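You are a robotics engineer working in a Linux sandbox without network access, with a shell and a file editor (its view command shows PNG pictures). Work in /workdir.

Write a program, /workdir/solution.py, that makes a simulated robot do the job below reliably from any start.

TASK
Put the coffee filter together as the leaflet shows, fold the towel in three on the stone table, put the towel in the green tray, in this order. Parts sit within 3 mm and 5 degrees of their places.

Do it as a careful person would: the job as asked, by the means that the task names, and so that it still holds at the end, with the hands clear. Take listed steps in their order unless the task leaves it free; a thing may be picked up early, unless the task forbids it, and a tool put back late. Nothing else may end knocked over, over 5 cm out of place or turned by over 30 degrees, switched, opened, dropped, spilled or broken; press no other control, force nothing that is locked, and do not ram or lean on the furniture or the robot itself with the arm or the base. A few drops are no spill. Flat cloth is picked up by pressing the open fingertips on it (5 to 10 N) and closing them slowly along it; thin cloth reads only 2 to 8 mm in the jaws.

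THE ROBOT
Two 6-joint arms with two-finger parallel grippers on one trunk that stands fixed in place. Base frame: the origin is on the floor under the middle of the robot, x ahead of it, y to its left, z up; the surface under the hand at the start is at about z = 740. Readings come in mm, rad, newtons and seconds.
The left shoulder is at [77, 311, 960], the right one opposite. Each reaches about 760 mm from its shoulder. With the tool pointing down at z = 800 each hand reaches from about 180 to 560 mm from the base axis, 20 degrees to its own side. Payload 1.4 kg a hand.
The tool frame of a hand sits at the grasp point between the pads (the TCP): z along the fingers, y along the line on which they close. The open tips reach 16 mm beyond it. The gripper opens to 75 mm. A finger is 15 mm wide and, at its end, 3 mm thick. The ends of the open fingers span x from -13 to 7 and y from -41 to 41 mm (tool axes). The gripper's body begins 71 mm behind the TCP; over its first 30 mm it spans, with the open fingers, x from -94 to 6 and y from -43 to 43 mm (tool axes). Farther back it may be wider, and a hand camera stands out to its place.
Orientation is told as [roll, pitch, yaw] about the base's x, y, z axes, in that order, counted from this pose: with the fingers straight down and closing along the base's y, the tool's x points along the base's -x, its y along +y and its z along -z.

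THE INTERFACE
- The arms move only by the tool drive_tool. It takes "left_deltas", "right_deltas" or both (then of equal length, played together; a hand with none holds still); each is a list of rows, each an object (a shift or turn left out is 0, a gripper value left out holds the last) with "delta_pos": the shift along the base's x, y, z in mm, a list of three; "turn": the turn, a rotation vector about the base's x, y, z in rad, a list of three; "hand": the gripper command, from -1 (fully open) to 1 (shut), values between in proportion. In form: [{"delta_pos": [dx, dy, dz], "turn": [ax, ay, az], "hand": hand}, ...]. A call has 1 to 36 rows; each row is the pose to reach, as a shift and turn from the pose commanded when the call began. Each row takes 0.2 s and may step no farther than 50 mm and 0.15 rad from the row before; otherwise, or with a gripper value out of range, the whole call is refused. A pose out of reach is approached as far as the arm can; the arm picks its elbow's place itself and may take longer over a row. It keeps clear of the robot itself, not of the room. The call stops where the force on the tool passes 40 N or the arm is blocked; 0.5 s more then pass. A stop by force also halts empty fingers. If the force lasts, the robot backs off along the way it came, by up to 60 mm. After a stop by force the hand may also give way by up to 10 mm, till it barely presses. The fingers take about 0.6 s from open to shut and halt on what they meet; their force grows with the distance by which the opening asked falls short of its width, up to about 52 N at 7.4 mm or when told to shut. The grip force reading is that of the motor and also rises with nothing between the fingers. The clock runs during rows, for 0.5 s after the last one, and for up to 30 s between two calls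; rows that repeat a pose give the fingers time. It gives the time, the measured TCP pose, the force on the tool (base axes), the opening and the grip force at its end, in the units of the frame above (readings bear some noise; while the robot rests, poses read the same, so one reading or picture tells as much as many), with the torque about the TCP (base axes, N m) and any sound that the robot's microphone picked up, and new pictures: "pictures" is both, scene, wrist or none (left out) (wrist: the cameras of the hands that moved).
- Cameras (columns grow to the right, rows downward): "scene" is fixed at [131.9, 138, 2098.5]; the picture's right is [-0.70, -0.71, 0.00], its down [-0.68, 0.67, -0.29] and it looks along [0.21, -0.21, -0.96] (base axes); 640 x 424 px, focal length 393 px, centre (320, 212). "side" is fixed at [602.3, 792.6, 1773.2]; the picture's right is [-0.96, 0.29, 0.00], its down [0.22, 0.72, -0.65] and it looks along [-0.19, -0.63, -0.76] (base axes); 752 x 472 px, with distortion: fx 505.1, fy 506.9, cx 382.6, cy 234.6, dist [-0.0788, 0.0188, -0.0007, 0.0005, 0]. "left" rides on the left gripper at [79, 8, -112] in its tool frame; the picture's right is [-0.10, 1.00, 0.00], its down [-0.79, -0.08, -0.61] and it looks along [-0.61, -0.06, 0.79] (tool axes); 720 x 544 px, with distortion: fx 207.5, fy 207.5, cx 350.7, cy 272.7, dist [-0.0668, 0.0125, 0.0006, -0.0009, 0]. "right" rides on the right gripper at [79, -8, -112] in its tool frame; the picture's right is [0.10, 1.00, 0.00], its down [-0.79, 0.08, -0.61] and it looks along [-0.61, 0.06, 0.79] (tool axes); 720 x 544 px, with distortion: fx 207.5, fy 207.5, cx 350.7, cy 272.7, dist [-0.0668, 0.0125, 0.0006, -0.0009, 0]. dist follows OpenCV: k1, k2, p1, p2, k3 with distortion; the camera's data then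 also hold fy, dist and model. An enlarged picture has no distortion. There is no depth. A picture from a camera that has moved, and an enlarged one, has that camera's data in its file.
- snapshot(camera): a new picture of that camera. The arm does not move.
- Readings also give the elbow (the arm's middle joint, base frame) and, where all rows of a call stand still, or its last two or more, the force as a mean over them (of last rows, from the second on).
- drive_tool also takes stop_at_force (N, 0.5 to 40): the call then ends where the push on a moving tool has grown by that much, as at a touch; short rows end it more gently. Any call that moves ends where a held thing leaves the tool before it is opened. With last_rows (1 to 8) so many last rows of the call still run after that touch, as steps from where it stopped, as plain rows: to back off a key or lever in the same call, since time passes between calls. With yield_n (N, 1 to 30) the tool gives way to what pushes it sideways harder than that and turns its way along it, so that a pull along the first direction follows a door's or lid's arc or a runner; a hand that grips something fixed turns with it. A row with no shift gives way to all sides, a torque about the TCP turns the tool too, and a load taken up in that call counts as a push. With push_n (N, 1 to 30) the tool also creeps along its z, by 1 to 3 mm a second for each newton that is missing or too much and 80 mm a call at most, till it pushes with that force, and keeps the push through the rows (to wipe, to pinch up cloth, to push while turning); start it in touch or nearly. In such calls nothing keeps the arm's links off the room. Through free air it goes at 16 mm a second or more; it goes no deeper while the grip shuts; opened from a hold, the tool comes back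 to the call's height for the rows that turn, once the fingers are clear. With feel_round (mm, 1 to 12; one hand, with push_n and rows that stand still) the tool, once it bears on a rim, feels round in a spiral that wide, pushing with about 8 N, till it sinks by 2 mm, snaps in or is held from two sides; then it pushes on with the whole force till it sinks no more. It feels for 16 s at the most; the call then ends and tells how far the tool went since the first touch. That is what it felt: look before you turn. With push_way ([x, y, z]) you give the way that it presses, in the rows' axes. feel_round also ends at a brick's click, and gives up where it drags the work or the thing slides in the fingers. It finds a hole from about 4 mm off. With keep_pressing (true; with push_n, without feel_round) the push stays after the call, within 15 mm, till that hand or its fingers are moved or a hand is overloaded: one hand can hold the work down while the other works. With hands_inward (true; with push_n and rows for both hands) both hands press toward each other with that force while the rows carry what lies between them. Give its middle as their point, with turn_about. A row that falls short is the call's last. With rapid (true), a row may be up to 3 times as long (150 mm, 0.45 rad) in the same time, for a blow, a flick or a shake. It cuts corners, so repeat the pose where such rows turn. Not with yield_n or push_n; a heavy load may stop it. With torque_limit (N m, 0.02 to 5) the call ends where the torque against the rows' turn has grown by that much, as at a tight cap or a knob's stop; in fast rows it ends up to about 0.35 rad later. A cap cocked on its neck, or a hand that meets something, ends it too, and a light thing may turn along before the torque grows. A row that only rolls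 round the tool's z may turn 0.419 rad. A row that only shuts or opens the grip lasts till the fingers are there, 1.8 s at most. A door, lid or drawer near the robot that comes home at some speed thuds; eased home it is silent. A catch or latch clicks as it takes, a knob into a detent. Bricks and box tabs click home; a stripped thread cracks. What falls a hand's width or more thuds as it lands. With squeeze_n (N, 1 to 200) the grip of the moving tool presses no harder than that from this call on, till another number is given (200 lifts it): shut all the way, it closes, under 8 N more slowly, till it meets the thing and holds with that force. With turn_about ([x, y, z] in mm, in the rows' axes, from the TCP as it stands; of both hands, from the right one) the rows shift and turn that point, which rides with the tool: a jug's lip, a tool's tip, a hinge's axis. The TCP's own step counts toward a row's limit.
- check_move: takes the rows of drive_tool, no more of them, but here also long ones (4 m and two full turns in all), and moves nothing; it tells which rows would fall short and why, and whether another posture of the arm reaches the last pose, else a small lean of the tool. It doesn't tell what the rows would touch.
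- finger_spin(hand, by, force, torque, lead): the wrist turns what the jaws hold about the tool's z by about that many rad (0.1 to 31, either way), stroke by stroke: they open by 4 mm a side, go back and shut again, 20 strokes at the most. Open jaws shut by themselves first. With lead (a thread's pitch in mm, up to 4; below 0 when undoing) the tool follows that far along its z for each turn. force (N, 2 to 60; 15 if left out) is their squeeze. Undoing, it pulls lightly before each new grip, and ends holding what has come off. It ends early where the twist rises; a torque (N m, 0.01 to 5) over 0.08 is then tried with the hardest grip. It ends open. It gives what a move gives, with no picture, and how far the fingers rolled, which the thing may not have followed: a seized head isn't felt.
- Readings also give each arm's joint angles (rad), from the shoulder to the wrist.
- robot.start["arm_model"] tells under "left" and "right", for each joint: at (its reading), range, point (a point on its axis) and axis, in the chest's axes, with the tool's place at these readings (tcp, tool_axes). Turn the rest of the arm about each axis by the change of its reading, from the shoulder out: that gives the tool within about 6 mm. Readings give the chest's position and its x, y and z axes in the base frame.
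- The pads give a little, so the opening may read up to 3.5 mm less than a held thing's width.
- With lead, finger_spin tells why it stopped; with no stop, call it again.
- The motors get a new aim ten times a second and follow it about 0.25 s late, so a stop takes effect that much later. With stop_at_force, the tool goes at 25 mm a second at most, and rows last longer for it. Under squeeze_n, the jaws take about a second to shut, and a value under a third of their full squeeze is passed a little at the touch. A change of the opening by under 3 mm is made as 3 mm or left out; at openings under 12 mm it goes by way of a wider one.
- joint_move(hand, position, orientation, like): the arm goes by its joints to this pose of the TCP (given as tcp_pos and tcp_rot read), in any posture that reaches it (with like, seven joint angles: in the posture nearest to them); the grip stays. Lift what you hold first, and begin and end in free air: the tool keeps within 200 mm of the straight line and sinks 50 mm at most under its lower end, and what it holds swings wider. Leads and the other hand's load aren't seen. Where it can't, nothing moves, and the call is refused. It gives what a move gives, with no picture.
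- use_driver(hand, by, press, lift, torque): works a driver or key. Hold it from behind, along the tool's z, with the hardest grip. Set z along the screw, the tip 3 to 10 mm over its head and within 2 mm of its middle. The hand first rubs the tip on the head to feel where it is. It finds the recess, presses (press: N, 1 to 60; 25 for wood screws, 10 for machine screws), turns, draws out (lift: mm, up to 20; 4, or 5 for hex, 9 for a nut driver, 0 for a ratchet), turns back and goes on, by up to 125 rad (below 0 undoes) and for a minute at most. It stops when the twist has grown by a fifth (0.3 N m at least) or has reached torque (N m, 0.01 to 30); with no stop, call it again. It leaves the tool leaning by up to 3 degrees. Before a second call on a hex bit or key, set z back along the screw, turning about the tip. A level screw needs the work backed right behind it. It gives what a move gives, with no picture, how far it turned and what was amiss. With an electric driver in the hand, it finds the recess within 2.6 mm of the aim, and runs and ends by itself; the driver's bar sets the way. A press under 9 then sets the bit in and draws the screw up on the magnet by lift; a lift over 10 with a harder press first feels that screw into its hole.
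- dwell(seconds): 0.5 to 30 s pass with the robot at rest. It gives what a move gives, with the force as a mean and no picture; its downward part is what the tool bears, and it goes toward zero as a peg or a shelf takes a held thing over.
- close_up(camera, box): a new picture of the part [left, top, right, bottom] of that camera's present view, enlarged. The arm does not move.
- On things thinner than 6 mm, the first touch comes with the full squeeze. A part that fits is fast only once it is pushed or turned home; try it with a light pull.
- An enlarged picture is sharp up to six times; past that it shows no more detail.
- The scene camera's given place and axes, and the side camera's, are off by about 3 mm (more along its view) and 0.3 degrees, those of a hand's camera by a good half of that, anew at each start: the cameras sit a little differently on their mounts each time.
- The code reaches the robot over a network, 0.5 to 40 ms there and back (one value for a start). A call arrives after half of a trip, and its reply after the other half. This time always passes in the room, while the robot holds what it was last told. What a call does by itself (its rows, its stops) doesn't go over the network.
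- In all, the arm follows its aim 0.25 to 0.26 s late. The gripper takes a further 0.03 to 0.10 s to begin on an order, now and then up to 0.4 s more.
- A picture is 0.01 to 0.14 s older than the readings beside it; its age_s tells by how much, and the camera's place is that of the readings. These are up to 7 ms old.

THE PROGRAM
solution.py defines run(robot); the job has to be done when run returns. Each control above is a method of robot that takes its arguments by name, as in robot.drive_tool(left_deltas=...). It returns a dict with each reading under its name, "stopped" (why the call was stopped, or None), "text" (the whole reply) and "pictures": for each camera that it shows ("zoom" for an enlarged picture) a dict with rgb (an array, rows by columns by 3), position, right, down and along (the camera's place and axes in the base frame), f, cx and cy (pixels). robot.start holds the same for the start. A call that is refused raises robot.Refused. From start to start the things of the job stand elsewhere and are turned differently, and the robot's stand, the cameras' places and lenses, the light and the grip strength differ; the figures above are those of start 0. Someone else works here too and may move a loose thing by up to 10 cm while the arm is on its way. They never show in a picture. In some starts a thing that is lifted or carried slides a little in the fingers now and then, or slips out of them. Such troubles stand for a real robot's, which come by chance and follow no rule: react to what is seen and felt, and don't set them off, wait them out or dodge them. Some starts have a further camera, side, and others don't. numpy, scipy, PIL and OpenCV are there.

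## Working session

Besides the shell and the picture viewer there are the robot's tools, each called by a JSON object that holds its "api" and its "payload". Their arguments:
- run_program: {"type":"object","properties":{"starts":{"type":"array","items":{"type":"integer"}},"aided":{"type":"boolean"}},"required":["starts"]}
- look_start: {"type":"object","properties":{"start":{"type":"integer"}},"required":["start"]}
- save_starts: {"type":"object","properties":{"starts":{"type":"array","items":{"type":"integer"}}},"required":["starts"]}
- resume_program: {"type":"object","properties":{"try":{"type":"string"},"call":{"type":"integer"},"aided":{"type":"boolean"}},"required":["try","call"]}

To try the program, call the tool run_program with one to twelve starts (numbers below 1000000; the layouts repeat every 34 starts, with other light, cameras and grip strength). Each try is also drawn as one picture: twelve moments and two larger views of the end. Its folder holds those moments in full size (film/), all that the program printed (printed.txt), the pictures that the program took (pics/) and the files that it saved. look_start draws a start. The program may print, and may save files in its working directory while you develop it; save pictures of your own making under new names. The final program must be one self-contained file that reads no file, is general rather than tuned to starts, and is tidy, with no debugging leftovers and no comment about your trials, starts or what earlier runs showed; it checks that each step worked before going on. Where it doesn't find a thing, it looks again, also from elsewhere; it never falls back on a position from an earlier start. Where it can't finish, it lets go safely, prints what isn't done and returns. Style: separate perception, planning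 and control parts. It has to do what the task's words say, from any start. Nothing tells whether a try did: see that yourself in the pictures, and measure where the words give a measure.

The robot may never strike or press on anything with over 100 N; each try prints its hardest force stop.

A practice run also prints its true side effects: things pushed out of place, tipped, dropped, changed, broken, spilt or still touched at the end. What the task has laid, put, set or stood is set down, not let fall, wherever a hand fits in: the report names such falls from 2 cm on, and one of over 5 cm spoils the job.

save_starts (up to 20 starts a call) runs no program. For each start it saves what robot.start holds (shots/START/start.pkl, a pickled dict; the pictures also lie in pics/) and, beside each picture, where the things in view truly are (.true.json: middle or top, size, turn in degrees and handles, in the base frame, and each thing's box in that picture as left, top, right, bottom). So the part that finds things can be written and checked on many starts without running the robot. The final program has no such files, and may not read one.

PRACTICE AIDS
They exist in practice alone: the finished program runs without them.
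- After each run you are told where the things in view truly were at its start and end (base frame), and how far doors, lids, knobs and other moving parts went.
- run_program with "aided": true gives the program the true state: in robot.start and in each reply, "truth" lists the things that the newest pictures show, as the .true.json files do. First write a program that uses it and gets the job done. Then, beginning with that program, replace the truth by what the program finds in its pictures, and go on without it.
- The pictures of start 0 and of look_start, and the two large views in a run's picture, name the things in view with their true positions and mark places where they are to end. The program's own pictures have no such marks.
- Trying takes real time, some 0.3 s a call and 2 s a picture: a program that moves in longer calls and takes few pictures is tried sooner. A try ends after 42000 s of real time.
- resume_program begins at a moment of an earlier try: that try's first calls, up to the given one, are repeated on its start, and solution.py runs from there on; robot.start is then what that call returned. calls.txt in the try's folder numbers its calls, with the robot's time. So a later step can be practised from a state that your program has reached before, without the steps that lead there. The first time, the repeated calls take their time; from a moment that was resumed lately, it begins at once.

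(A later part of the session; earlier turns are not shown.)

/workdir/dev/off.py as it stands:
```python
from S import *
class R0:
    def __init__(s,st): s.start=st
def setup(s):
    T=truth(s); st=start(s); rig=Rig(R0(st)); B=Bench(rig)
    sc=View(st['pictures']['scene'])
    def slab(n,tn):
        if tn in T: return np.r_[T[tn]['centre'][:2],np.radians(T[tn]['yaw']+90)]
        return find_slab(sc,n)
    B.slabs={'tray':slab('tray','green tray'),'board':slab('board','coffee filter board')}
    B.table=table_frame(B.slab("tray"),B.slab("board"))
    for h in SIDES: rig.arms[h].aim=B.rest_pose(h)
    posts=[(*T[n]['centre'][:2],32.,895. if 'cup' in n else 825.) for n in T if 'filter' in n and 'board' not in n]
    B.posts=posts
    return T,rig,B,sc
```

```bash
cd /workdir; cat src/a_head.py src/f_plan.py src/k_cloth.py src/h_job.py src/n_run.py
```

```text
"""Assemble the coffee filter, fold the towel in three and lay it in the green tray.

Lengths are in mm, angles in rad, and places in the robot's base frame.
"""
import copy
import itertools

import cv2
import numpy as np
from scipy import ndimage
from scipy.spatial.transform import Rotation

TABLE_Z = 740.0
BOARD_SIZE, BOARD_Z = (300.0, 130.0), TABLE_Z + 8
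TRAY_SIZE, TRAY_RIM_Z, TRAY_FLOOR_Z = (340.0, 180.0), TABLE_Z + 22, TABLE_Z + 4
TOWEL_LENGTH, TOWEL_WIDTH = 380.0, 280.0
FULL_OPENING, FINGERTIP = 75.0, np.array([-3.0, 0.0, 16.0])
SIDES = ("left", "right")
UP = np.array([0.0, 0.0, 1.0])


class Failure(Exception):
    """A step could not be done."""


# ======================================================================== planning: ways for the hands

CAMERA = np.array([79.0, 0.0, -112.0])
HAND_BALLS = np.array([(-3, 0, 5), (-25, 0, -30), (-42, 0, -114), CAMERA, (-44, 0, -150), (-44, 0, -200),
                       (-44, 0, -240)], float)
BALL_RADII = np.array([30, 35, 65, 28, 42, 45, 45, 40, 40, 40, 40, 42], float)
TRAVEL_Z = 935.0


def arm_balls(arm, position, axes):
    """The middles of the balls that cover the hand, its camera and the forearm."""
    hand = position[..., None, :] + np.swapaxes(axes @ HAND_BALLS.T, -1, -2)
    return np.concatenate([hand, arm.kinematics.forearm(position, axes)], axis=-2)


def arm_gap(arms, poses):
    """The least gap between the arms in these poses; an arm without poses stays where it is."""
    left, right = (arm_balls(arms[side], *poses.get(side, arms[side].aim)) for side in SIDES)
    gaps = np.linalg.norm(left[..., None, :] - right[..., None, :, :], axis=-1) - BALL_RADII - BALL_RADII[:, None]
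    return np.nanmin(gaps)


def behind_arms(arms, eye, xy):
    """Which points on the table the arms hide from an eye."""
    rays = at(xy, TABLE_Z) - eye
    rays /= np.linalg.norm(rays, axis=-1, keepdims=True)
    hidden = np.zeros(rays.shape[:-1], bool)
    for arm in arms:
        upper_arm = np.linspace(*arm.kinematics.chain(arm.angles)[2][1:3], 5)
        for ball, radius in zip(np.r_[arm_balls(arm, *arm.pose), upper_arm] - eye, np.r_[BALL_RADII, 45, 45, 45, 55, 62]):
            hidden |= rays @ ball > np.sqrt(ball @ ball - radius ** 2)
    return hidden


def outside(*excesses):
    """The distance from a box, given by how far a point lies beyond each of its faces."""
    excess = np.array(np.broadcast_arrays(*excesses))
    return np.linalg.norm(np.maximum(excess, 0), axis=0) + np.minimum(excess.max(axis=0), 0)


def table_frame(tray, board):
    """The part of the table that may be used. The tray and the board stand side by side along its front edge."""
    frame = Rect((tray.middle + board.middle) / 2, angle_of(board.middle - tray.middle) - np.pi / 2, 0, 0)
    return Rect(frame.point(65, 0), frame.angle, 500, norm(board.middle - tray.middle) + 500)


class Room:
    """The space on and over the table. Posts are what stands up from it: x, y, radius and top."""

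    def __init__(self, table, tray, board, posts):
        self.table, self.tray, self.board, self.posts = table, tray, board, list(posts)

    def floor_space(self, xy):
        """How far points on the table are from its bounds and from all that stands on it."""
        return np.min([-self.table.distance(xy), self.tray.distance(xy), self.board.distance(xy),
                       self.post_space(xy)], axis=0)

    def finger_space(self, xy):
        """The same for a fingertip, which may also go into the tray but keeps wider of its rim."""
        return np.min([-self.table.distance(xy), abs(self.tray.distance(xy) + 2) - 12, self.board.distance(xy),
                       self.post_space(xy)], axis=0)

    def post_space(self, xy):
        return np.min([np.linalg.norm(xy[..., :2] - post[:2], axis=-1) - post[2] for post in self.posts], axis=0)

    def ball_space(self, arm, balls):
        """The least gap between an arm's balls and the table, leaflet, walls, own stand and posts."""
        x, y, z = np.moveaxis(balls, -1, 0)
        along, across = np.moveaxis(self.table.local(balls), -1, 0)
        gaps = [z - TABLE_Z + 1000 * (np.arange(len(BALL_RADII)) < 2), 470 - along, outside(265 - along, z - 1020),
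                across + self.table.width / 2 + 15, outside(x - 150, abs(y) - 420, z - 850)]
        for px, py, radius, top in self.posts + [(*arm.kinematics.base, 62.0, 1000.0)]:
            gaps.append(outside(np.hypot(x - px, y - py) - radius, z - top))
        return np.min(np.min(gaps, axis=0) - BALL_RADII, axis=-1)


def stance(xy, z, yaw, roll=0.0):
    """Where the fingertips are, and how the hand is turned and rolled; its tilt is left to the planner."""
    return np.array([xy[0], xy[1], z, yaw, roll], float)


def at_height(place, z):
    """A stance over or under another."""
    return np.r_[place[:2], z, place[3:]]


class Route:
    """Tool poses that take the fingertips of one or both hands, in step, through their stances.

    lack is the most by which a pose falls short of room or reach. With an endless step only the
    stances themselves are judged.
    """

    TILTS = np.arange(-0.5, 1.31, 0.05)
    MARGIN = 14.0

    def __init__(self, room, arms, ways, step=45.0, best_tilt=0.1):
        self.room, self.arms, self.best_tilt = room, arms, best_tilt
        rows, first_tilts = {}, {}
        for side in ways:
            position, axes = arms[side].aim
            roll, pitch, yaw = angles_of(axes)
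            rows[side], first_tilts[side] = [np.r_[position + axes @ FINGERTIP, yaw, roll]], -pitch
        for goals, size in zip(zip(*ways.values()), np.broadcast_to(step, len(next(iter(ways.values()))))):
            moves = [goal - rows[side][-1] for side, goal in zip(ways, goals)]
            count = int(np.ceil(max(max(norm(move[:3]) / size, 375 * norm(move[3:]) / size, 0.5) for move in moves)))
            for side, move in zip(ways, moves):
                rows[side] += [rows[side][-1] + move * (i + 1) / count for i in range(count)]
        self.poses, self.tilts, self.lack = {}, {}, 0.0
        for side in ways:
            self.choose_tilts(side, np.array(rows[side][1:]), first_tilts[side], 1000 / np.max(step))
        self.arm_gap = arm_gap(arms, self.poses)
        self.lack = max(self.lack, min(self.MARGIN + 3, arm_gap(arms, {}) - 3) - self.arm_gap)

    def choose_tilts(self, side, stances, first, stiffness):
        """The smoothest outward tilts near the best one with which the arm reaches the stances and keeps clear."""
        arm = self.arms[side]
        axes = attitude(stances[:, 4:], -self.TILTS, stances[:, 3:4])
        positions = stances[:, None, :3] - axes @ FINGERTIP
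        lack = np.nan_to_num(np.maximum(self.MARGIN - self.room.ball_space(arm, arm_balls(arm, positions, axes)), 0))
        lack += 3.0 * ~arm.reaches(positions, axes) + 100.0 * ~arm.reaches(positions, axes, 0.0)
        change = stiffness * (self.TILTS[:, None] - self.TILTS) ** 2
        total, links = stiffness * (self.TILTS - first) ** 2, []
        for cost in 10 * lack + abs(self.TILTS - self.best_tilt):
            links.append(np.argmin(total + change, axis=1))
            total = np.min(total + change, axis=1) + cost
        chosen = [int(total.argmin())]
        for link in links[:0:-1]:
            chosen.insert(0, link[chosen[0]])
        index = np.arange(len(stances)), np.array(chosen)
        self.poses[side], self.tilts[side] = (positions[index], axes[index]), self.TILTS[chosen]
        self.lack = max(self.lack, float(lack[index].max()))

    def paths(self, openings=None):
        return {side: [(p, r, openings and openings[side]) for p, r in zip(*poses)]
                for side, poses in self.poses.items()}


# ======================================================================== control: cloth

class ClothHands:
    """Pinching and carrying cloth."""

    WIDE = 45.0

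    def __init__(self, bench):
        self.bench, self.rig, self.arms = bench, bench.rig, bench.rig.arms

    def tip(self, side):
        position, axes = self.arms[side].pose
        return position + axes @ FINGERTIP

    def stance(self, side):
        roll, _, yaw = angles_of(self.arms[side].aim[1])
        return stance(self.tip(side), self.tip(side)[2], yaw, roll)

    def raised(self, side, z):
        """The hand's stance, at this height if that is higher."""
        return at_height(self.stance(side), max(self.tip(side)[2], z))

    def span(self):
        return norm(self.tip("left") - self.tip("right"))

    def tension(self):
        """The pull between the hands, as the swing joints feel it, which have the least friction."""
        swings = {side: left_of(heading(arm.kinematics.bearing(self.tip(side)))) for side, arm in self.arms.items()}
        shares = np.array([swings[side] @ unit(self.tip(OTHER[side]) - self.tip(side))[:2] for side in SIDES])
        return shares @ [swings[side] @ self.arms[side].force[:2] for side in SIDES] / (shares @ shares)

    def holding(self, sides=SIDES):
        return [side for side in sides if 0.25 < self.arms[side].opening < 28]

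    def hold_layers(self):
        """Whether both hands hold more than one layer."""
        return min(arm.opening for arm in self.arms.values()) > 2.45

    def carry(self, ways, step=40.0, openings=None, best_tilt=0.1, **options):
        """Follow the ways, also after the cloth has slipped; tells whether the hands got to the ends."""
        route = Route(self.bench.room, self.arms, ways, step, best_tilt)
        if route.lack > Route.MARGIN:
            raise Failure("there is no clear way for the hands")
        paths = route.paths(openings)
        for _ in range(4):
            if self.rig.play(paths, **options):
                return True
            if self.rig.stopped or not self.rig.cut_short:
                break
            gaps = sum(np.linalg.norm([p for p, _, _ in path] - self.arms[side].pose[0], axis=1)
                       for side, path in paths.items())
            paths = {side: path[int(gaps.argmin()):] for side, path in paths.items()}
        return False

    def press(self, widths, shifts, squeeze):
        """Press the fingertips down while the fingers go through these openings."""
        for _ in range(4):
            self.rig.stand(widths, shifts, push_n=7.0, push_way=[0, 0, -1], squeeze_n=squeeze)
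            if not self.rig.cut_short:
                break
            widths, shifts = {side: [0.0, 0.0] for side in widths}, None

    def close(self, pinches):
        """Close the fingers slowly along the cloth, and harder where it has not yet folded up between them."""
        self.rig.settle({side: self.arms[side].aim for side in pinches}, 2.0, 1)
        shares = np.r_[np.zeros(8), np.linspace(0, 1, 8)]
        self.press({side: pinch.width * (1 - shares) for side, pinch in pinches.items()},
                   {side: np.outer(np.r_[shares[1:], 1], at(pinch.sweep, 0)) for side, pinch in pinches.items()}, 15.0)
        stiff = [side for side, pinch in pinches.items() if self.arms[side].opening > 8 or pinch.edge.layers > 1]
        if stiff:
            self.press({side: [0.0] * 2 for side in stiff}, None, 32.0)

    def pinch(self, pinches):
        """Make the pinches; gives the hands that then hold cloth."""
        if not self.carry({side: pinch.way() for side, pinch in pinches.items()}, (45.0, 40.0, 14.0),
                          {side: pinch.width for side, pinch in pinches.items()}):
            self.rig.stand({side: [self.WIDE] for side in pinches})
            return []
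        self.close(pinches)
        return self.holding(pinches)

    def open_empty(self):
        """Open the hands that are shut on nothing, or on too little to be felt."""
        sides = [side for side in SIDES if self.arms[side].opening <= 0.25]
        if sides:
            self.rig.stand({side: [self.WIDE] * 2 for side in sides})

    def smooth_out(self, floor=TABLE_Z):
        """Loosen both grips and wipe outward over the edges, as far as there is room, so that the cloth unrolls."""
        apart, ways = unit((self.tip("left") - self.tip("right"))[:2]), {}
        for side, arm in self.arms.items():
            here = self.stance(side)
            points = here[:2] + np.outer(np.arange(12, 58), arm.sign * apart)
            reach = np.argmax(np.r_[self.bench.room.finger_space(points), -1] < 0)
            ways[side] = [stance(here[:2] + arm.sign * min(out, reach) * apart, floor + height, *here[3:])
                          for out, height in ((4, 8), (38, 8), (45, 30))]
        self.rig.stand({side: [max(arm.opening + 8, 14.0)] * 2 for side, arm in self.arms.items()})
        self.carry(ways, 12.0)
        self.let_go(SIDES, 22.0)

    def slide(self, way):
        """Take the tray by its rim with the right hand, slide it along a way and let go."""
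        arm, width = self.arms["right"], 20.0
        self.carry({"right": [at_height(way[0], z) for z in (TRAVEL_Z, TRAY_RIM_Z + 12)]}, (45.0, 35.0), {"right": width})
        self.rig.settle({"right": arm.aim}, 1.5, 2)
        try:
            if self.carry({"right": way[:1]}, 10.0, stop_at_force=14.0):
                self.rig.stand({"right": [0.0] * 2}, squeeze_n=35.0)
                self.carry({"right": [at_height(place, place[2] + 2) for place in way]}, 25.0)
        finally:
            self.let_go(["right"], width)

    def let_go(self, sides, width=WIDE):
        """Open the fingers so far, draw them up and open them wide."""
        self.rig.stand({side: [width] * 2 for side in sides})
        ways = {side: [self.raised(side, z) for z in (self.tip(side)[2] + 25, TRAVEL_Z)] for side in sides}
        self.rig.play(Route(self.bench.room, self.arms, ways, (15.0, 45.0)).paths())
        if width < self.WIDE:
            self.rig.stand({side: [self.WIDE] * 2 for side in sides})


# ======================================================================== the job: common steps

SAFE_Z = TRAVEL_Z + FINGERTIP[2]


class Bench:
    """The rig and what is known of the table."""

    def __init__(self, rig):
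        self.rig = rig
        self.table, self.slabs, self.posts, self.table_colours = None, {}, [], {}

    @property
    def room(self):
        return Room(self.table, self.slab("tray"), self.slab("board"), self.posts)

    def slab(self, name):
        return Rect(self.slabs[name][:2], self.slabs[name][2], *SLABS[name][0])

    def find_again(self, view):
        """Follow the tray and the board to where a scene picture shows them; tells whether one has moved."""
        moved = False
        for name in SLABS:
            place = find_slab(view, name)
            if place is not None and self.slab(name).distance(Rect(place[:2], place[2], *SLABS[name][0]).corners()).max() > 5:
                self.slabs[name], moved = place, True
        return moved

    def rest_pose(self, side):
        arm = self.rig.arms[side]
        return at(arm.kinematics.base + [115, 30 * arm.sign], 1030), attitude(0.0, -0.35, 0.0)

    def way_up(self, side):
        """A pose straight above the hand, clear of all that stands on the table."""
        arm = self.rig.arms[side]
        position, axes = arm.aim
        if position[2] >= SAFE_Z:
            return position, axes
        return np.array([max(position[0], 270.0), position[1], SAFE_Z]), axes

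    def park(self, sides=SIDES):
        """Draw the hands back over the platform, out of the scene camera's view of the table."""
        for _ in range(4):
            away = [side for side in sides if norm(self.rig.arms[side].aim[0] - self.rest_pose(side)[0]) > 20]
            if not away or self.rig.move_all({side: [self.way_up(side), self.rest_pose(side)] for side in away}, 46.0):
                return
            self.part_hands()

    def part_hands(self):
        """Move the hands apart, each as far as it has room, when they are in each other's way."""
        apart = unit((self.rig.arms["left"].pose[0] - self.rig.arms["right"].pose[0]) * [1, 1, 0])
        for side, arm in self.rig.arms.items():
            position, axes = arm.pose
            way = 30 * arm.sign * apart + 8 * UP
            if self.table is None or self.room.ball_space(arm, arm_balls(arm, position + way, axes)) > 5:
                self.rig.shift(side, way)

    def survey_poses(self, side):
        """Varied hand poses from which the camera sees the tray and the board."""
        arm = self.rig.arms[side]
        middle = np.mean([place[:2] for place in self.slabs.values()], axis=0)
        bearing = np.clip(arm.kinematics.bearing(middle), -0.85, 0.85)
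        poses = []
        for swing, reach, z, tilt, turn in ((0.0, 290, 960, 0.05, 0.35), (-0.45, 330, 885, 0.0, -0.3),
                                            (-0.4, 420, 900, 0.0, 0.6), (-0.15, 510, 930, 0.4, 0.9),
                                            (0.1, 490, 940, 0.35, -0.1), (0.15, 400, 885, -0.1, -0.4),
                                            (0.1, 340, 900, 0.0, 0.8)):
            direction = bearing - arm.sign * swing
            position = at(arm.kinematics.base + reach * heading(direction), z)
            position[0] = max(position[0], 280.0)
            yaw = direction + arm.sign * turn
            tilt = max(tilt, arm.least_tilt(position, yaw, margin=0.15))
            if tilt < 1.0:
                poses.append((position, attitude(0.0, -tilt, yaw)))
        return poses

    def find_slabs(self, scene):
        """Where the tray and the board roughly are: in a scene picture, or else as the hands see them."""
        self.slabs = {name: find_slab(scene, name) for name in SLABS}
        for side, arm in self.rig.arms.items():
            lost = [name for name in SLABS if self.slabs[name] is None]
            if lost:
                self.rig.move(side, at(arm.kinematics.base + [300, 0], 1080), attitude(0.0, -0.4, 0.0), step=46.0)
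                view = self.rig.picture(side)
                self.slabs.update({name: find_slab(view, name) for name in lost})
                self.park([side])
        if any(place is None for place in self.slabs.values()):
            raise Failure("the tray or the board is not to be seen")

    def hand_shots(self, side):
        """Pictures from a hand's camera, each with the side, the joint readings and the friction's lean."""
        arm, shots = self.rig.arms[side], []
        for pose in self.survey_poses(side):
            self.rig.move(side, *pose, step=46.0)
            shots.append((self.rig.raw_picture(side), side, arm.joints, arm.lean))
        self.table_colours[side] = np.median([table_colour(shot[0]) for shot in shots], axis=0)
        self.park([side])
        return shots

    def calibrate(self):
        """Find the tray and the board, and with them the errors of the arms and the scene camera."""
        rig = self.rig
        self.park()
        for _ in range(3):
            scene = rig.raw_picture("scene")
            self.table_colours["scene"] = table_colour(scene)
            self.find_slabs(scene)
            errors, rig.scene_error, self.slabs, misfit = calibrate(
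                {side: arm.kinematics for side, arm in rig.arms.items()}, [scene],
                self.hand_shots("left") + self.hand_shots("right"), self.slabs)
            if all(len(gaps) > 30 and np.median(gaps) < 1.5 for gaps in misfit.values()):
                break
        else:
            raise Failure("the cameras do not agree on where things are")
        for side, arm in rig.arms.items():
            arm.errors = errors[side]
            arm.aim = arm.pose
        self.table = table_frame(self.slab("tray"), self.slab("board"))


# ======================================================================== the whole job

def run(robot):
    bench = Bench(Rig(robot))
    to_do = ["put the coffee filter together", "fold the towel and put it in the tray"]
    try:
        bench.calibrate()
        coffee_filter = FilterJob(bench)
        coffee_filter.run()
        to_do.pop(0)
        TowelJob(bench).run()
        to_do = ["keep the coffee filter together"]
        coffee_filter.confirm()
        to_do = []
    except Failure as failure:
        print(f"Not done: {'; '.join(to_do)}. Reason: {failure}.")
    try:
        bench.park()
    except Failure as failure:
        print(f"The hands could not be drawn back: {failure}.")
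```

```bash
cd /workdir; cat src/l_filter_job.py
```

```text
# ======================================================================== the job: the filter

def best_worth(row):
    return max(map(by_worth, row.values()), default=-np.inf)


class FilterJob:
    """Stack the chamber on the cup, lower the plunger into it and put the lid on."""

    ORDER = (CUP, CHAMBER, PLUNGER, LID)
    TOPS = (None, CUP, CHAMBER, CHAMBER, LID)
    COCKED = 0.11

    def __init__(self, bench):
        self.bench, self.rig = bench, bench.rig
        self.planner = FilterPlanner(bench.room, self.rig.arms)
        self.arm = self.planner.arm
        self.side = self.arm.side
        self.loose, self.cup, self.built, self.sited, self.carried = {}, None, 0, False, None

    def run(self):
        troubles = 0
        for _ in range(16):
            try:
                if not self.loose:
                    self.survey()
                if self.built < 4 and not self.advance():
                    self.loose = {}
            except Failure:
                self.put_down()
                self.loose, troubles = {}, troubles + 1
                if troubles > 2:
                    raise
            if self.built == 4:
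                self.bench.posts = [self.top().post()]
                return
        raise Failure(f"the {self.ORDER[self.built].name} does not go into its place")

    def confirm(self):
        """See that the stack still stands whole, and put its lid back if that has come off."""
        top = self.top()
        if not any(self.in_place(LID, self.look_at(top, 9.0)) for _ in self.viewpoints(top.centre, 3)):
            self.loose, self.built = {}, 3
            self.run()

    def advance(self):
        """Bring the next part to its place, or nearer to it; tells whether all is still known."""
        planner, part = self.planner, self.loose.get(self.ORDER[self.built])
        if part is None:
            return False
        others = self.others(part.kind)
        if part.kind is CUP:
            fit_to_build = planner.can_build(part, others)
            limit = np.inf if not fit_to_build else -1 if self.sited else planner.drawback(part) - 25
            move = self.relocation(part, lambda spot: planner.drawback(spot) < limit and planner.can_build(spot, others))
            if move or not fit_to_build:
                self.sited = True
                return self.relocate(part, move)
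            self.book(part)
            return True
        goal = seated(part.kind, self.cup)
        attitudes = self.grasp(part, goal)
        if attitudes is None:
            return self.relocate(part, self.relocation(part, lambda spot: len(planner.grasps(spot, goal, others)) > 8))
        return self.add(part, *attitudes)

    # ---- what stands where

    def top(self):
        return seated(self.TOPS[self.built], self.cup)

    def others(self, kind):
        return [part for part in self.loose.values() if part.kind is not kind] + ([self.top()] if self.built else [])

    def safe_z(self):
        return max([part.post()[3] for part in self.others(None)] + [BOARD_Z + CHAMBER.height + 8]) + 22

    def restack(self, top):
        """Take the place of the whole stack from that of its top part."""
        self.cup = Part(CUP, top.point(CUP.level - top.kind.seat), top.axis)

    def book(self, top):
        self.loose.pop(self.ORDER[self.built], None)
        self.built += 1
        self.restack(top)

    def look(self, middle, radius):
        return Sight(self.rig.close_up(self.side, around(middle, radius)), self.bench.table_colours[self.side])

    def look_at(self, part, reach):
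        return self.look(part.centre, part.kind.radius + reach + 12).track(part, reach, 4.0, 0.1)

    def viewpoints(self, point, count):
        """Take the hand to one place after another from which it sees a point."""
        for route in itertools.islice(self.planner.look_routes(point, self.safe_z() + 25, self.others(None)), count):
            if self.rig.play(route.paths({self.side: FULL_OPENING})):
                yield

    def sightings(self):
        """Rays to round steel faces: from the scene camera, then from the hand at several places."""
        board, colours = self.planner.board, self.bench.table_colours
        self.bench.park()
        sight = Sight(self.rig.close_up("scene", around(at(board.middle, BOARD_Z), 250)), colours["scene"])
        yield sight.view.position, sight.discs(board.middle)
        for along in (-110, 0, 110):
            for _ in self.viewpoints(at(board.point(along, 0), BOARD_Z + 70), 1):
                sight = Sight(self.rig.picture(self.side), colours[self.side])
                yield sight.view.position, sight.discs(board.middle)

    def identify(self, eye, ray, roles):
        """For each role (a kind and the height of its foot), the worth and the fit of the round face on a ray."""
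        guesses = [Part(kind, eye + ray * (BOARD_Z - 2 + foot + kind.level - eye[2]) / ray[2]) for kind, foot in roles]
        middle = np.mean([guess.centre for guess in guesses], axis=0)
        rows = []
        for _ in self.viewpoints(middle, 3):
            sight = self.look(middle, 80)
            fits = [sight.track(guess, 11.0, 8.0, 0.25) for guess in guesses]
            rows.append({role: (self.planner.likeness(part, role[1]), part) for role, part in zip(roles, fits)})
            if best_worth(rows[-1]) > 0.6 or len(rows) > 1 and max(part.seen for part in fits) < 0.15:
                break
        return max(rows, key=best_worth, default={})

    def roles(self, built):
        """What is to be seen when so many parts are in place: the loose ones and the top of the stack."""
        top = [(self.TOPS[built], self.TOPS[built].seat)] if built else []
        return [(kind, 0.0) for kind in self.ORDER[built:]] + top

    def survey(self):
        """Find the loose parts and the stack, on which the next part may have come to lie."""
        states = [self.built, self.built + 1] if self.built > 1 else [0, 2] if self.built else [0]
        roles, rows = list(dict.fromkeys(role for built in states for role in self.roles(built))), []
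        for eye, rays in self.sightings():
            for ray in rays:
                if any(norm(np.cross(max(row.values(), key=by_worth)[1].centre - eye, ray)) < 22 for row in rows):
                    continue
                row = self.identify(eye, ray, roles)
                if best_worth(row) > 0.3:
                    rows.append(row)
                    if self.adopt(states[0], rows):
                        return
            if self.adopt(states[-1], rows):
                return
        raise Failure("a part of the filter is not to be found upright")

    def adopt(self, built, rows):
        """Take it that so many parts are in place, if the faces found bear that out."""
        roles = self.roles(built)
        choices = [[row[role] for row, role in zip(order, roles)] for order in itertools.permutations(rows, len(roles))]
        best = max(choices, key=lambda choice: sum(map(by_worth, choice)), default=None)
        if best is None or min(map(by_worth, best)) < 0.2:
            return False
        parts = [part for _, part in best]
        cocked = built and parts[-1].kind is CHAMBER and parts[-1].tilt > self.COCKED
        if cocked or built > self.built and not self.in_place(self.ORDER[built - 1], parts[-1]):
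            if self.ORDER[built - 1] is PLUNGER and not cocked:
                return False
            self.built = 1 if cocked else self.built
            self.loose, self.cup = {part.kind: part for part in parts}, self.planner.standing(CUP, parts[-1].point(0))
            return True
        self.loose, self.built = {part.kind: part for part in parts[:4 - built]}, built
        if built:
            self.restack(parts[-1])
        return True

    def in_place(self, kind, top):
        """Whether the part just added sits right, judged by a fit to the top of the stack."""
        ground = max(self.planner.standing(CUP, top.centre).point(0)[2], self.cup.point(0)[2])
        slant = min(top.tilt, max(norm(top.axis - self.cup.axis), top.tilt - 0.05))
        if top.seen < 0.5 or slant > 0.06 or top.point(-top.kind.seat)[2] > ground + 5:
            return False
        if kind is CHAMBER:
            return True
        if kind is LID:
            places = itertools.chain([None], self.viewpoints(top.centre, 2))
            return any(self.look(top.centre, 45).knob_contrast(top) > 0.15 for _ in places)
        plunger = Part(PLUNGER, top.point(PLUNGER.seat + PLUNGER.level - CHAMBER.seat), top.axis)
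        return any(self.look(top.centre, 45).shows_knob(plunger) for _ in self.viewpoints(top.centre, 2))

    # ---- handling

    def pad(self):
        position, axes = self.arm.pose
        return position + axes @ PAD

    def placed(self, held):
        position, axes = self.arm.pose
        return held.moved(axes, position)

    def gripped(self, part):
        position, axes = self.arm.pose
        return part.moved(axes.T, -axes.T @ position)

    def holding(self, kind):
        return abs(self.arm.opening - kind.grip_width + 1.5) < 4

    def travel(self, position, axes, hanging, opening=None):
        """Go over all parts to a pose, with something that hangs this far below the TCP."""
        z = self.safe_z() + hanging
        start, first_axes = self.arm.aim
        poses = [(at(start, max(z, start[2])), first_axes), (at(position, max(z, position[2])), axes, opening),
                 (position, axes)]
        return self.rig.play({self.side: through(self.arm.aim, poses)})

    def pick(self, part, axes):
        """Take a part and lift it; gives it in the tool's frame, or None."""
        kind, rig, side = part.kind, self.rig, self.side
        self.travel(part.point(kind.height + 22) - axes @ PAD, axes, 20, jaw_width(kind))
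        found = self.look_at(part, 9.0)
        if found.seen < 0.5:
            rig.shift(side, (self.safe_z() + 25 - self.pad()[2]) * UP)
            fits = (self.look_at(part, 9.0) for _ in self.viewpoints(part.centre, 2))
            found = next((other for other in fits if other.seen >= 0.5), None)
            if found is None:
                return None
            self.travel(found.point(kind.height + 22) - axes @ PAD, axes, 20, jaw_width(kind))
        rig.nudge(side, PAD, found.point(kind.height + 22), 1.5)
        rig.shift(side, found.point(kind.grip_level) - self.pad(), stop_at_force=12.0)
        rig.nudge(side, PAD, found.point(kind.grip_level), 1.2, 3)
        held, self.carried = self.gripped(found), kind
        rig.stand({side: [0.0]}, squeeze_n=20.0)
        rig.stand({side: [0.0] * 2}, squeeze_n=45.0)
        rig.shift(side, 20 * found.axis)
        held = self.in_hand(held, 5.0)
        if held is None or not is_firm(held):
            self.put_down()
            return None
        return held

    def in_hand(self, held, reach, sight=None):
        """The held part anew in the tool's frame, or None if the hand has lost it."""
        if not self.holding(held.kind):
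            return None
        sight, bore = sight or self.look(self.placed(held).centre, 50), held.kind in TUBES
        found = sight.track(self.placed(held), reach, reach, reach / 30, bore=bore)
        if found.seen < 0.5:
            fits = [sight.track(self.placed(guess), 5.0, 5.0, 0.15, bore=bore) for guess in slips(held)]
            found = max([found] + [part for part in fits if part.seen > 0.5], key=lambda part: part.seen)
        return self.gripped(found) if found.seen > 0.35 else held

    def release(self, kind):
        """Open the fingers and draw them up, clear of all parts."""
        self.rig.stand({self.side: [20.0 if kind is PLUNGER else jaw_width(kind)] * 2})
        self.carried = None
        self.rig.shift(self.side, max(self.safe_z() + 12 - self.pad()[2], kind.height - kind.grip_level + 25) * UP)

    def put_down(self):
        """Lower what the hand still holds till it stands on something, and let go."""
        if self.carried:
            if self.holding(self.carried):
                self.rig.shift(self.side, (TABLE_Z + self.carried.grip_level - self.pad()[2]) * UP, stop_at_force=10.0)
            self.release(self.carried)

    def set_down(self, held, axes, goal):
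        """Stand the held part on a free spot; tells whether it stands there."""
        if norm(goal.centre - self.placed(held).centre) > 70:
            self.travel(goal.point(32) - axes @ held.point(0), axes, held.kind.grip_level + 12)
            held = self.in_hand(held, 4.0) or held
        if self.holding(held.kind):
            axes = turn_onto(axes @ held.axis, UP) @ axes
            self.rig.move(self.side, goal.point(14) - axes @ held.point(0), axes, step=15.0)
            self.rig.nudge(self.side, held.point(0), goal.point(10), 2.0)
            self.rig.shift(self.side, -13 * UP, stop_at_force=10.0)
        self.release(held.kind)
        self.loose[held.kind] = self.look_at(goal, 8.0)
        return self.loose[held.kind].seen > 0.5

    def grasp(self, part, goal):
        """The best attitudes for taking a part to its goal that the robot itself finds free, or None."""
        for take, give in self.planner.grasps(part, goal, self.others(part.kind))[:30]:
            grip = part.point(part.kind.grip_level - 3) - take @ PAD
            if self.rig.is_clear({self.side: [(at(grip, SAFE_Z), take, None), (grip, take, None)]}):
                return take, give
        return None

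    def relocation(self, part, suits):
        """The first spot that suits a part, with the attitudes that take it there, or None."""
        spots = filter(suits, self.planner.spots(part, self.others(part.kind)))
        for spot in itertools.islice(spots, 0, 40, 4):
            attitudes = self.grasp(part, spot)
            if attitudes:
                return spot, *attitudes
        return None

    def relocate(self, part, move):
        if move is None:
            raise Failure(f"the hand cannot bring the {part.kind.name} to a good place")
        spot, take, give = move
        held = self.pick(part, take)
        return held is not None and self.set_down(held, give, spot)

    def hover(self, held, axes, under, offset):
        """Bring the held part's foot to this offset from the stack's rim, and fit both anew.

        None stands for a part that is lost from the hand or from sight.
        """
        far = offset[2] > 15
        leeway = (9.0, 2.0, 0.01, 1.4) if far else (2.5, 0.7, 0.01, 1.1) if offset[2] > 0 else (3.0, 2.0, 0.03, 2.2)
        self.rig.move(self.side, under.centre + offset - axes @ held.point(0), axes, step=15.0)
        for _ in range(3):
            self.rig.nudge(self.side, held.point(0), under.centre + offset, 2.5 if far else 0.9)
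            if not self.holding(held.kind):
                return None, under
            rise = max(offset[2] + held.kind.level, 0) / 2
            sight = self.look(under.centre + rise * UP, 44 + rise / 2)
            if far or held.kind is CHAMBER:
                held = self.in_hand(held, 4.0, sight)
            under = sight.track(under, *leeway)
            if under.seen < 0.4 or far and under.tilt > self.COCKED or not is_firm(held):
                return held, None
            if far or norm((self.placed(held).point(0) - under.centre - offset)[:2]) < 1.0:
                break
        return held, under

    def slip_on(self, held, axes, under):
        """Lean the chamber or the lid, dip its low edge into the rim, sweep that to the wall and lower it."""
        out, up = unit(at(-axes[:2, 0], 0)), under.axis
        held, under = self.hover(held, rotation(0.09 * np.cross(UP, out)) @ axes, under, 6 * up - 4.5 * out)
        if held is not None and under is not None:
            for depth, ahead, tries in ((0.3, -4.5, 2), (1.0, 2.5, 4), (5.5, 2.5, 2)):
                self.rig.nudge(self.side, held.point(0), under.centre - depth * up + ahead * out, 1.3, tries)
            held = self.in_hand(held, 3.0)
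        return held, under

    def lower_into(self, held, axes, under):
        """Lower the plunger down the middle of the chamber till it is just over the floor."""
        held, under = self.hover(held, axes, under, 5 * under.axis)
        if held is not None and under is not None:
            floor = (PLUNGER.seat - CHAMBER.seat - CHAMBER.height) * under.axis
            self.rig.nudge(self.side, held.point(0), under.centre - 7 * under.axis, 1.5, 2)
            for depth in (0.5, 0.85, 0.85):
                way = under.centre + depth * floor - self.placed(held).point(0)
                if way[2] < -3:
                    self.rig.shift(self.side, way, stop_at_force=12.0)
            if (self.placed(held).point(0) - under.centre - floor)[2] < 15:
                held, found = self.hover(held, self.arm.aim[1], under, floor + 4 * under.axis)
                under = found or under
        return held, under

    def add(self, part, take, give):
        """Take a loose part and seat it on the stack; tells whether all is still known."""
        kind, held, under = part.kind, self.pick(part, take), self.top()
        if held is None:
            return False
        del self.loose[kind]
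        self.travel(under.centre + 28 * UP - give @ held.point(0), give, kind.grip_level + 12)
        for attempt in range(5):
            held, under = self.hover(held, turn_onto(give @ held.axis, under.axis) @ give, under, 28 * UP)
            if held is None or under is None:
                break
            self.restack(under)
            if self.built == 1 and attempt and not self.planner.stands_firm(self.cup):
                break
            insert = self.lower_into if kind is PLUNGER else self.slip_on
            held, under = insert(held, turn_onto(give @ held.axis, under.axis) @ give, under)
            if held is None or under is None:
                break
            self.restack(under)
            error = self.placed(held).point(0) - seated(kind, self.cup).point(0)
            ahead = error[:2] @ unit(-give[:2, 0])
            if error[2] < 8 if kind is PLUNGER else error[2] < 4.5 + attempt / 2 and ahead > -1:
                return self.leave(kind)
            self.rig.shift(self.side, (under.centre[2] + 20 - self.placed(held).point(0)[2]) * UP)
        spots = self.planner.spots(part, self.others(kind))
        if self.holding(kind) and spots:
            self.rig.shift(self.side, 25 * UP)
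            self.set_down(held, take, spots[0])
        self.put_down()
        return False

    def leave(self, kind):
        """Let go of a part on the stack and see how it sits; one that sits badly counts as loose again."""
        self.release(kind)
        top = self.look_at(seated(self.TOPS[self.built + 1], self.cup), 9.0)
        if self.in_place(kind, top):
            self.book(top)
            return True
        self.loose[kind] = top
        return top.seen > 0.5 and kind is not PLUNGER
```

```bash
cd /workdir/dev; cat tw.py e20.py t48.py lg.sh; cat ed.py; python3 t48.py 2>&1 | tail -40
```

```text
exec(open('/workdir/dev/vis.py').read())
DEV={}
def posts_from_truth(B):
    T=B.rig.robot.truth; B.posts=[(*(np.array(T[n]['centre'])+toff(B))[:2],32.,895. if 'cup' in n else 825.) for n in T if 'filter' in n and 'board' not in n and 'leaflet' not in n]
def tcorners(J): return np.array(J.rig.robot.truth['towel']['own_corners'])+toff(J.bench)
def put(im,txt): cv2.putText(im,txt,(4,432),0,.8,(0,0,0),4); cv2.putText(im,txt,(4,432),0,.8,(255,255,255),2)
_look=TowelJob.look
def dev_look(self,camera,*a,**k):
    c=_look(self,camera,*a,**k); spy=self.rig.robot; v=self.rig.true_view(camera,View(spy.last['pictures']['zoom'])); t=spy.truth['towel']; C=tcorners(self); tag=sys._getframe(1).f_code.co_name.replace('from_','')[:4]+'F'*bool(self.folded)+'H'*bool(self.by_hem)
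    im,P0=draw_cloth(c,v,''); f=441/len(im); im=cv2.resize(im,(441,441)); P=lambda p:tuple(int(a*f) for a in P0(p))
    put(im,'%d #%d %s o%.2f'%(start_no(),spy.n,tag,t['lies_open']))
    for i,p in enumerate(C): cv2.putText(im,str(i),P(p),0,.7,(255,0,255),2)
    TowelJob.im=(im,P,'top_%03d.png'%spy.n); cv2.imwrite(TowelJob.im[2],im[...,::-1])
    print('LOOK #%d'%spy.n,tag,np.c_[self.planner.lane.local(C),C[:,2]-740].astype(int).tolist(),[int(norm(C[i]-C[i-1])) for i in range(4)],t['lies_open'],t['top_z'],'hems',[(int(h.frame.width),len(h.corners),int(h.flaw),int(h.overhang)) for h in c.hems],{k:v for k,v in t.items() if k not in('name','centre','corners','own_corners','lies_open','top_z','box')} or '')
    pickle.dump((v,t,self.bench.slabs,toff(self.bench),c.grid.origin,c.grid.count,self.bench.table_colours[camera],self.planner.lane,tag,np.packbits(c.hidden)),open('look_%03d.pkl'%spy.n,'wb'))
    return c
TowelJob.look=dev_look
_pinch=ClothHands.pinch
def dev_pinch(self,pinches):
    if hasattr(TowelJob,'im'):
        im,P,f=TowelJob.im
        for h,p in pinches.items():
            d=left_of(heading(p.yaw))*p.width/2; cv2.line(im,P(p.xy-d),P(p.xy+d),(0,0,0),3); cv2.putText(im,h[0].upper(),P(p.xy+d),0,.8,(0,0,0),2)
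        cv2.imwrite(f,im[...,::-1])
    held=_pinch(self,pinches)
    for h,p in pinches.items():
        print('PINCH #%d'%self.rig.robot.n,h,'flat' if p.edge.flat else 'end' if p.edge.striped else 'tip','V%s b%d w%d'%(getattr(p.edge,'v','-'),p.edge.breadth,p.width),'op',self.arms[h].opening,'tilt %.2f'%np.arccos(-self.arms[h].aim[1][2,2]),'err',np.r_[(self.tip(h)[:2]-p.xy-p.sweep)@np.c_[heading(p.yaw),left_of(heading(p.yaw))],self.tip(h)[2]-740])
        if DEV.get('shots') and p.edge.flat: shot(self.bench,self,h,'',45)
    return held
ClothHands.pinch=dev_pinch
def side_top(J,tag,P=None,rad=330):
    B=J.bench; B.rig.rest(); side_view(B.rig.robot,at(J.planner.lane.point(-90,0),930) if P is None else P,rad); im=B.rig.robot.last['pictures']['zoom']['rgb']; w=im.shape[1]; im=cv2.resize(im[:,w//2-236:w//2+236],(441,441))
    im=np.clip(im*1.3,0,255).astype(np.uint8); put(im,'%d #%d %s'%(start_no(),B.rig.robot.n,tag)); cv2.imwrite('top_%03d.png'%B.rig.robot.n,im[...,::-1])
def holds(J):
    C=tcorners(J); return {h:(int(np.linalg.norm(C-J.hands.tip(h),axis=1).argmin()),int(np.linalg.norm(C-J.hands.tip(h),axis=1).min()),J.rig.arms[h].opening) for h in J.hands.holding(SIDES)}
_hl=hang_length
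def hang_length(view,tip,table):
    L=_hl(view,tip,table); J=DEV['J']; C=tcorners(J); print('HANG #%d est %d true %d'%(J.rig.robot.n,L,tip[2]-C[:,2].min()),holds(J))
    pickle.dump((view,tip,table,C),open('hang_%03d.pkl'%J.rig.robot.n,'wb')); return L
_spread=TowelJob.stretch
def dev_spread(self,*q):
    a=self.span; DEV['T']=[]; s=_spread(self,*q); self.rig.picture('scene'); print('SPREAD #%d'%self.rig.robot.n,int(a),int(self.span),holds(self),DEV['T'][-2:],'hang',int(self.hands.tip('left')[2]-tcorners(self)[:,2].min()),'of',int(self.hands.tip('left')[2]-740)); return s
TowelJob.stretch=dev_spread
_ten=ClothHands.tension
def dev_ten(self):
    t=_ten(self); DEV['T'].append((int(self.span()),round(float(t),1))); return t
ClothHands.tension=dev_ten
_press=ClothHands.press
def dev_press(self,w,sh,sq):
    if sq>20: print('STIFF',{h:self.arms[h].opening for h in w})
    _press(self,w,sh,sq)
ClothHands.press=dev_press
_pd=TowelJob.put_down
def dev_pd(self):
    import traceback; e=sys.exc_info(); spy=self.rig.robot
    print('TROUBLE #%d'%spy.n,e[1],'>'.join(f.name for f in traceback.extract_tb(e[2]) if 'dev_' not in f.name))
    self.rig.robot=None; pickle.dump(self,open('trouble_%03d.pkl'%spy.n,'wb')); self.rig.robot=spy; _pd(self)
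TowelJob.put_down=dev_pd
_sv=TowelJob.survey
def dev_sv(self):
    self.bench.park()
    if self.folded: checkpoint(self,self.rig,'f_%d'%(self.rig.robot.n+1))
    if self.rig.robot.t>DEV.get('limit',1e9): raise SystemError('time')
    return _sv(self)
TowelJob.survey=dev_sv
for _n in ('from_one_hand','from_both_hands'):
    def _w(f):
        def dev_g(J):
            if J.rig.robot.t>DEV.get('limit',1e9)+60: raise SystemError('time')
            return f(J)
        return dev_g
    setattr(TowelJob,_n,_w(getattr(TowelJob,_n)))
def true_err(C):
    best=None
    for m in (1,-1):
        I=np.array([(0,140*m),(0,-140*m),(THIRD,-140*m),(THIRD,140*m)],float); I-=I.mean(0); X=C[:,:2]-C[:,:2].mean(0)
        a=np.arctan2(np.sum(I[:,0]*X[:,1]-I[:,1]*X[:,0]),np.sum(I*X)); e=np.linalg.norm(I@rotation([0,0,a])[:2,:2].T-X,axis=1)
        if best is None or e.max()<best.max(): best=e
    return best
_flaw=Cloth.fold_flaw
def dev_flaw(self):
    J=DEV['J']; f=_flaw(self); b=self.box(); C=tcorners(J); t=J.bench.slab('tray')
    print('PACKET #%d t%d flaw %.0f true'%(J.rig.robot.n,J.rig.robot.t,f),true_err(C).astype(int),'hems %d %d'%(norm(C[0]-C[1]),norm(C[2]-C[3])),'%d x %d'%(b.length,b.width),'out %d'%t.distance(self.points).max(),'at',t.local(b.middle).astype(int),'z',int(C[:,2].max()-740)); return f
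Cloth.fold_flaw=dev_flaw
_so=ClothHands.smooth_out
def dev_so(self,*a):
    J=DEV['J']; C=tcorners(J); op=[self.arms[h].opening for h in SIDES]; sp=self.span(); _so(self,*a); self.rig.picture('scene'); D=tcorners(J); i=min((0,2),key=lambda i:norm(D[i]+D[i+1]-self.tip('left')-self.tip('right')))
    print('WIPE #%d'%self.rig.robot.n,sys._getframe(1).f_code.co_name,op,'span %d hem before %d after %d z'%(sp,norm(C[i]-C[i+1]),norm(D[i]-D[i+1])),(D[i:i+2,2]-740).astype(int))
ClothHands.smooth_out=dev_so
_st=TowelJob.slide_tray
def dev_st(self,goal):
    spy=self.rig.robot; n=spy.n; _st(self,goal); self.bench.park(); self.rig.picture('scene'); t=spy.truth['green tray']
    c=np.array(t['centre'])+toff(self.bench); print('TRAY #%d-%d'%(n,spy.n),'off',goal.local(c).astype(int),'turn %.0f'%np.degrees(wrap(np.radians(t['yaw']+90)-goal.angle,np.pi)),'z',t['centre'][2])
TowelJob.slide_tray=dev_st
_carry=ClothHands.carry
def dev_carry(self,ways,*a,**k):
    r=_carry(self,ways,*a,**k); f=sys._getframe(1).f_code.co_name
    if f=='into_tray': side_top(DEV['J'],'drawn',self.tip('left')/2+self.tip('right')/2-[40,0,0],210); print('DRAWN',[self.arms[h].opening for h in SIDES],r)
    if f=='slide': print('SLIDE',r,self.arms['right'].opening,self.arms['right'].force)
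    return r
ClothHands.carry=dev_carry
_FI,_TI,_job=FilterJob.__init__,TowelJob.__init__,run
def dev_fi(self,B): checkpoint(B,B.rig,'cal'); _FI(self,B); FD['J']=self
def dev_ti(self,B):
    note(FD['J'],'END'); B.park(); checkpoint(B,B.rig,'filter'); DEV['limit']=B.rig.robot.t+LIMIT; DEV['t0']=B.rig.robot.t; DEV['J']=self; _TI(self,B)
FilterJob.__init__,TowelJob.__init__=dev_fi,dev_ti
_fpd=FilterJob.put_down
def dev_fpd(self):
    if sys.exc_info()[1]: print('FILTERFAIL',sys.exc_info()[1])
    _fpd(self)
FilterJob.put_down=dev_fpd
LIMIT=750
def run(robot):
    spy=Spy(robot); _job(spy); print('DONE t%d towel %d'%(spy.t,spy.t-DEV.get('t0',0)))
from off import *
for s in range(34):
    T,rig,B,sc=setup(s); rig.is_clear=lambda p:True; b=B.slab('board'); ls=np.sign(b.local(B.slab('tray').middle)[1]); B.posts=[(*b.point(60,-ls*10),32.,895.)]
    try: P=TowelPlanner(B.room,rig)
    except Failure: continue
    L=P.lane; w=P.first_fit(P.forward_lays(255.)); r=Route(B.room,P.arms,w,np.inf,0.5); near=L.local(w['left'][0])[0]
    class A: pass
    arms=[]
    for h in SIDES:
        a=A(); a.kinematics=rig.arms[h].kinematics; a.pose=tuple(p[-1] for p in r.poses[h]); a.angles=a.kinematics.inverse(*a.pose); arms.append(a)
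    y=np.arange(140,-141,-10.); hid=behind_arms(arms,sc.position,L.point(near+45+0*y,y))
    print('%2d'%s,sc.position[:2].astype(int),L.middle.astype(int),int(near),''.join('#' if x else '.' for x in hid))
#!/bin/bash
# lg.sh RUN pattern [starts]
cd /workdir; r=$1; p=$2; shift; shift
for d in $(ls -d runs/${r}_start* | sort -V); do s=${d##*start}; if [ $# -gt 0 ] && [[ ! " $* " =~ " $s " ]]; then continue; fi; echo "== $s"; grep -E "$p" $d/log.txt | cut -c1-${W:-130}; grep -A40 "^EXC" $d/log.txt | grep -E '^  File|Failure|Error' | sed 's/.*, in //' | tr '\n' '>' | cut -c1-220; done
def sub(f,a,b):
    f='/workdir/src/'+f if '/' not in f else f
    s=open(f).read(); assert s.count(a)>=1,(f,a); open(f,'w').write(s.replace(a,b))
def between(f,a,b,new):
    f='/workdir/src/'+f if '/' not in f else f
    s=open(f).read(); i=s.index(a); j=s.index(b,i) if b else len(s); open(f,'w').write(s[:i]+new+s[j:])
 0 [131 138] [511 -70] -260 .............................
 1 [ 154 -365] [509 -33] -260 ......................#######
 2 [ 457 -465] [548 -32] -300 ...................##########
 3 [484 237] [558 -13] -299 .............................
 4 [ 402 -284] [564   4] -300 .............................
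 5 [ 242 -161] [570 -97] -300 .........................####
 6 [ 741 -131] [574  11] -300 .............................
 7 [623 342] [559 103] -300 ########.....................
 8 [701 132] [577 -11] -299 .............................
 9 [770 202] [571 -22] -300 ##...........................
10 [172  -3] [531 -63] -280 .............................
11 [  33 -186] [528 -71] -279 .............................
12 [133 378] [506  36] -239 ########.....................
13 [176  56] [567  39] -300 .............................
15 [146 -24] [574  -1] -300 .............................
16 [602 125] [567 -75] -300 .............................
17 [ 115 -427] [ 524 -110] -280 .................############
18 [143  67] [527  39] -240 .............................
19 [ 440 -226] [511  -7] -239 ...........................##
20 [553 237] [564   0] -300 .............................
21 [571 398] [576  90] -300 #########....................
22 [ 123 -198] [575   7] -300 .............................
23 [420 306] [530  21] -220 ######.......................
24 [432 144] [523   0] -280 .............................
25 [438 429] [549 -52] -300 #######......................
26 [ 408 -325] [558 -36] -280 ...........................##
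27 [135  62] [580 -24] -300 .............................
28 [209  84] [561  22] -300 .............................
29 [505  15] [528 -62] -280 .............................
30 [ 559 -150] [573  31] -300 .............................
31 [ 448 -181] [563 -31] -300 .............................
33 [165 281] [519 100] -260 #######......................
```

```bash
cd /workdir/dev; cat pick.py; python3 pick.py 044 5 380 98:355,413,583,629 99:379,423,707 104:346,519,591,636 108:318,365,411
```

```text
import sys,cv2,numpy as np,glob
run,cols,W=sys.argv[1],int(sys.argv[2]),int(sys.argv[3]); ims=[]
for a in sys.argv[4:]:
    s,ns=a.split(':')
    for f in (sorted(glob.glob(f'/workdir/runs/{run}_start{s}/top_*.png')) if ns=='*' else [f'/workdir/runs/{run}_start{s}/top_%03d.png'%int(n) for n in ns.split(',')]): ims.append(cv2.resize(cv2.imread(f),(W,W),interpolation=cv2.INTER_AREA))
ims+=[ims[0]*0]*(-len(ims)%cols); cv2.imwrite('/workdir/dev/m.png',np.vstack([np.hstack(ims[i:i+cols]) for i in range(0,len(ims),cols)]))
```

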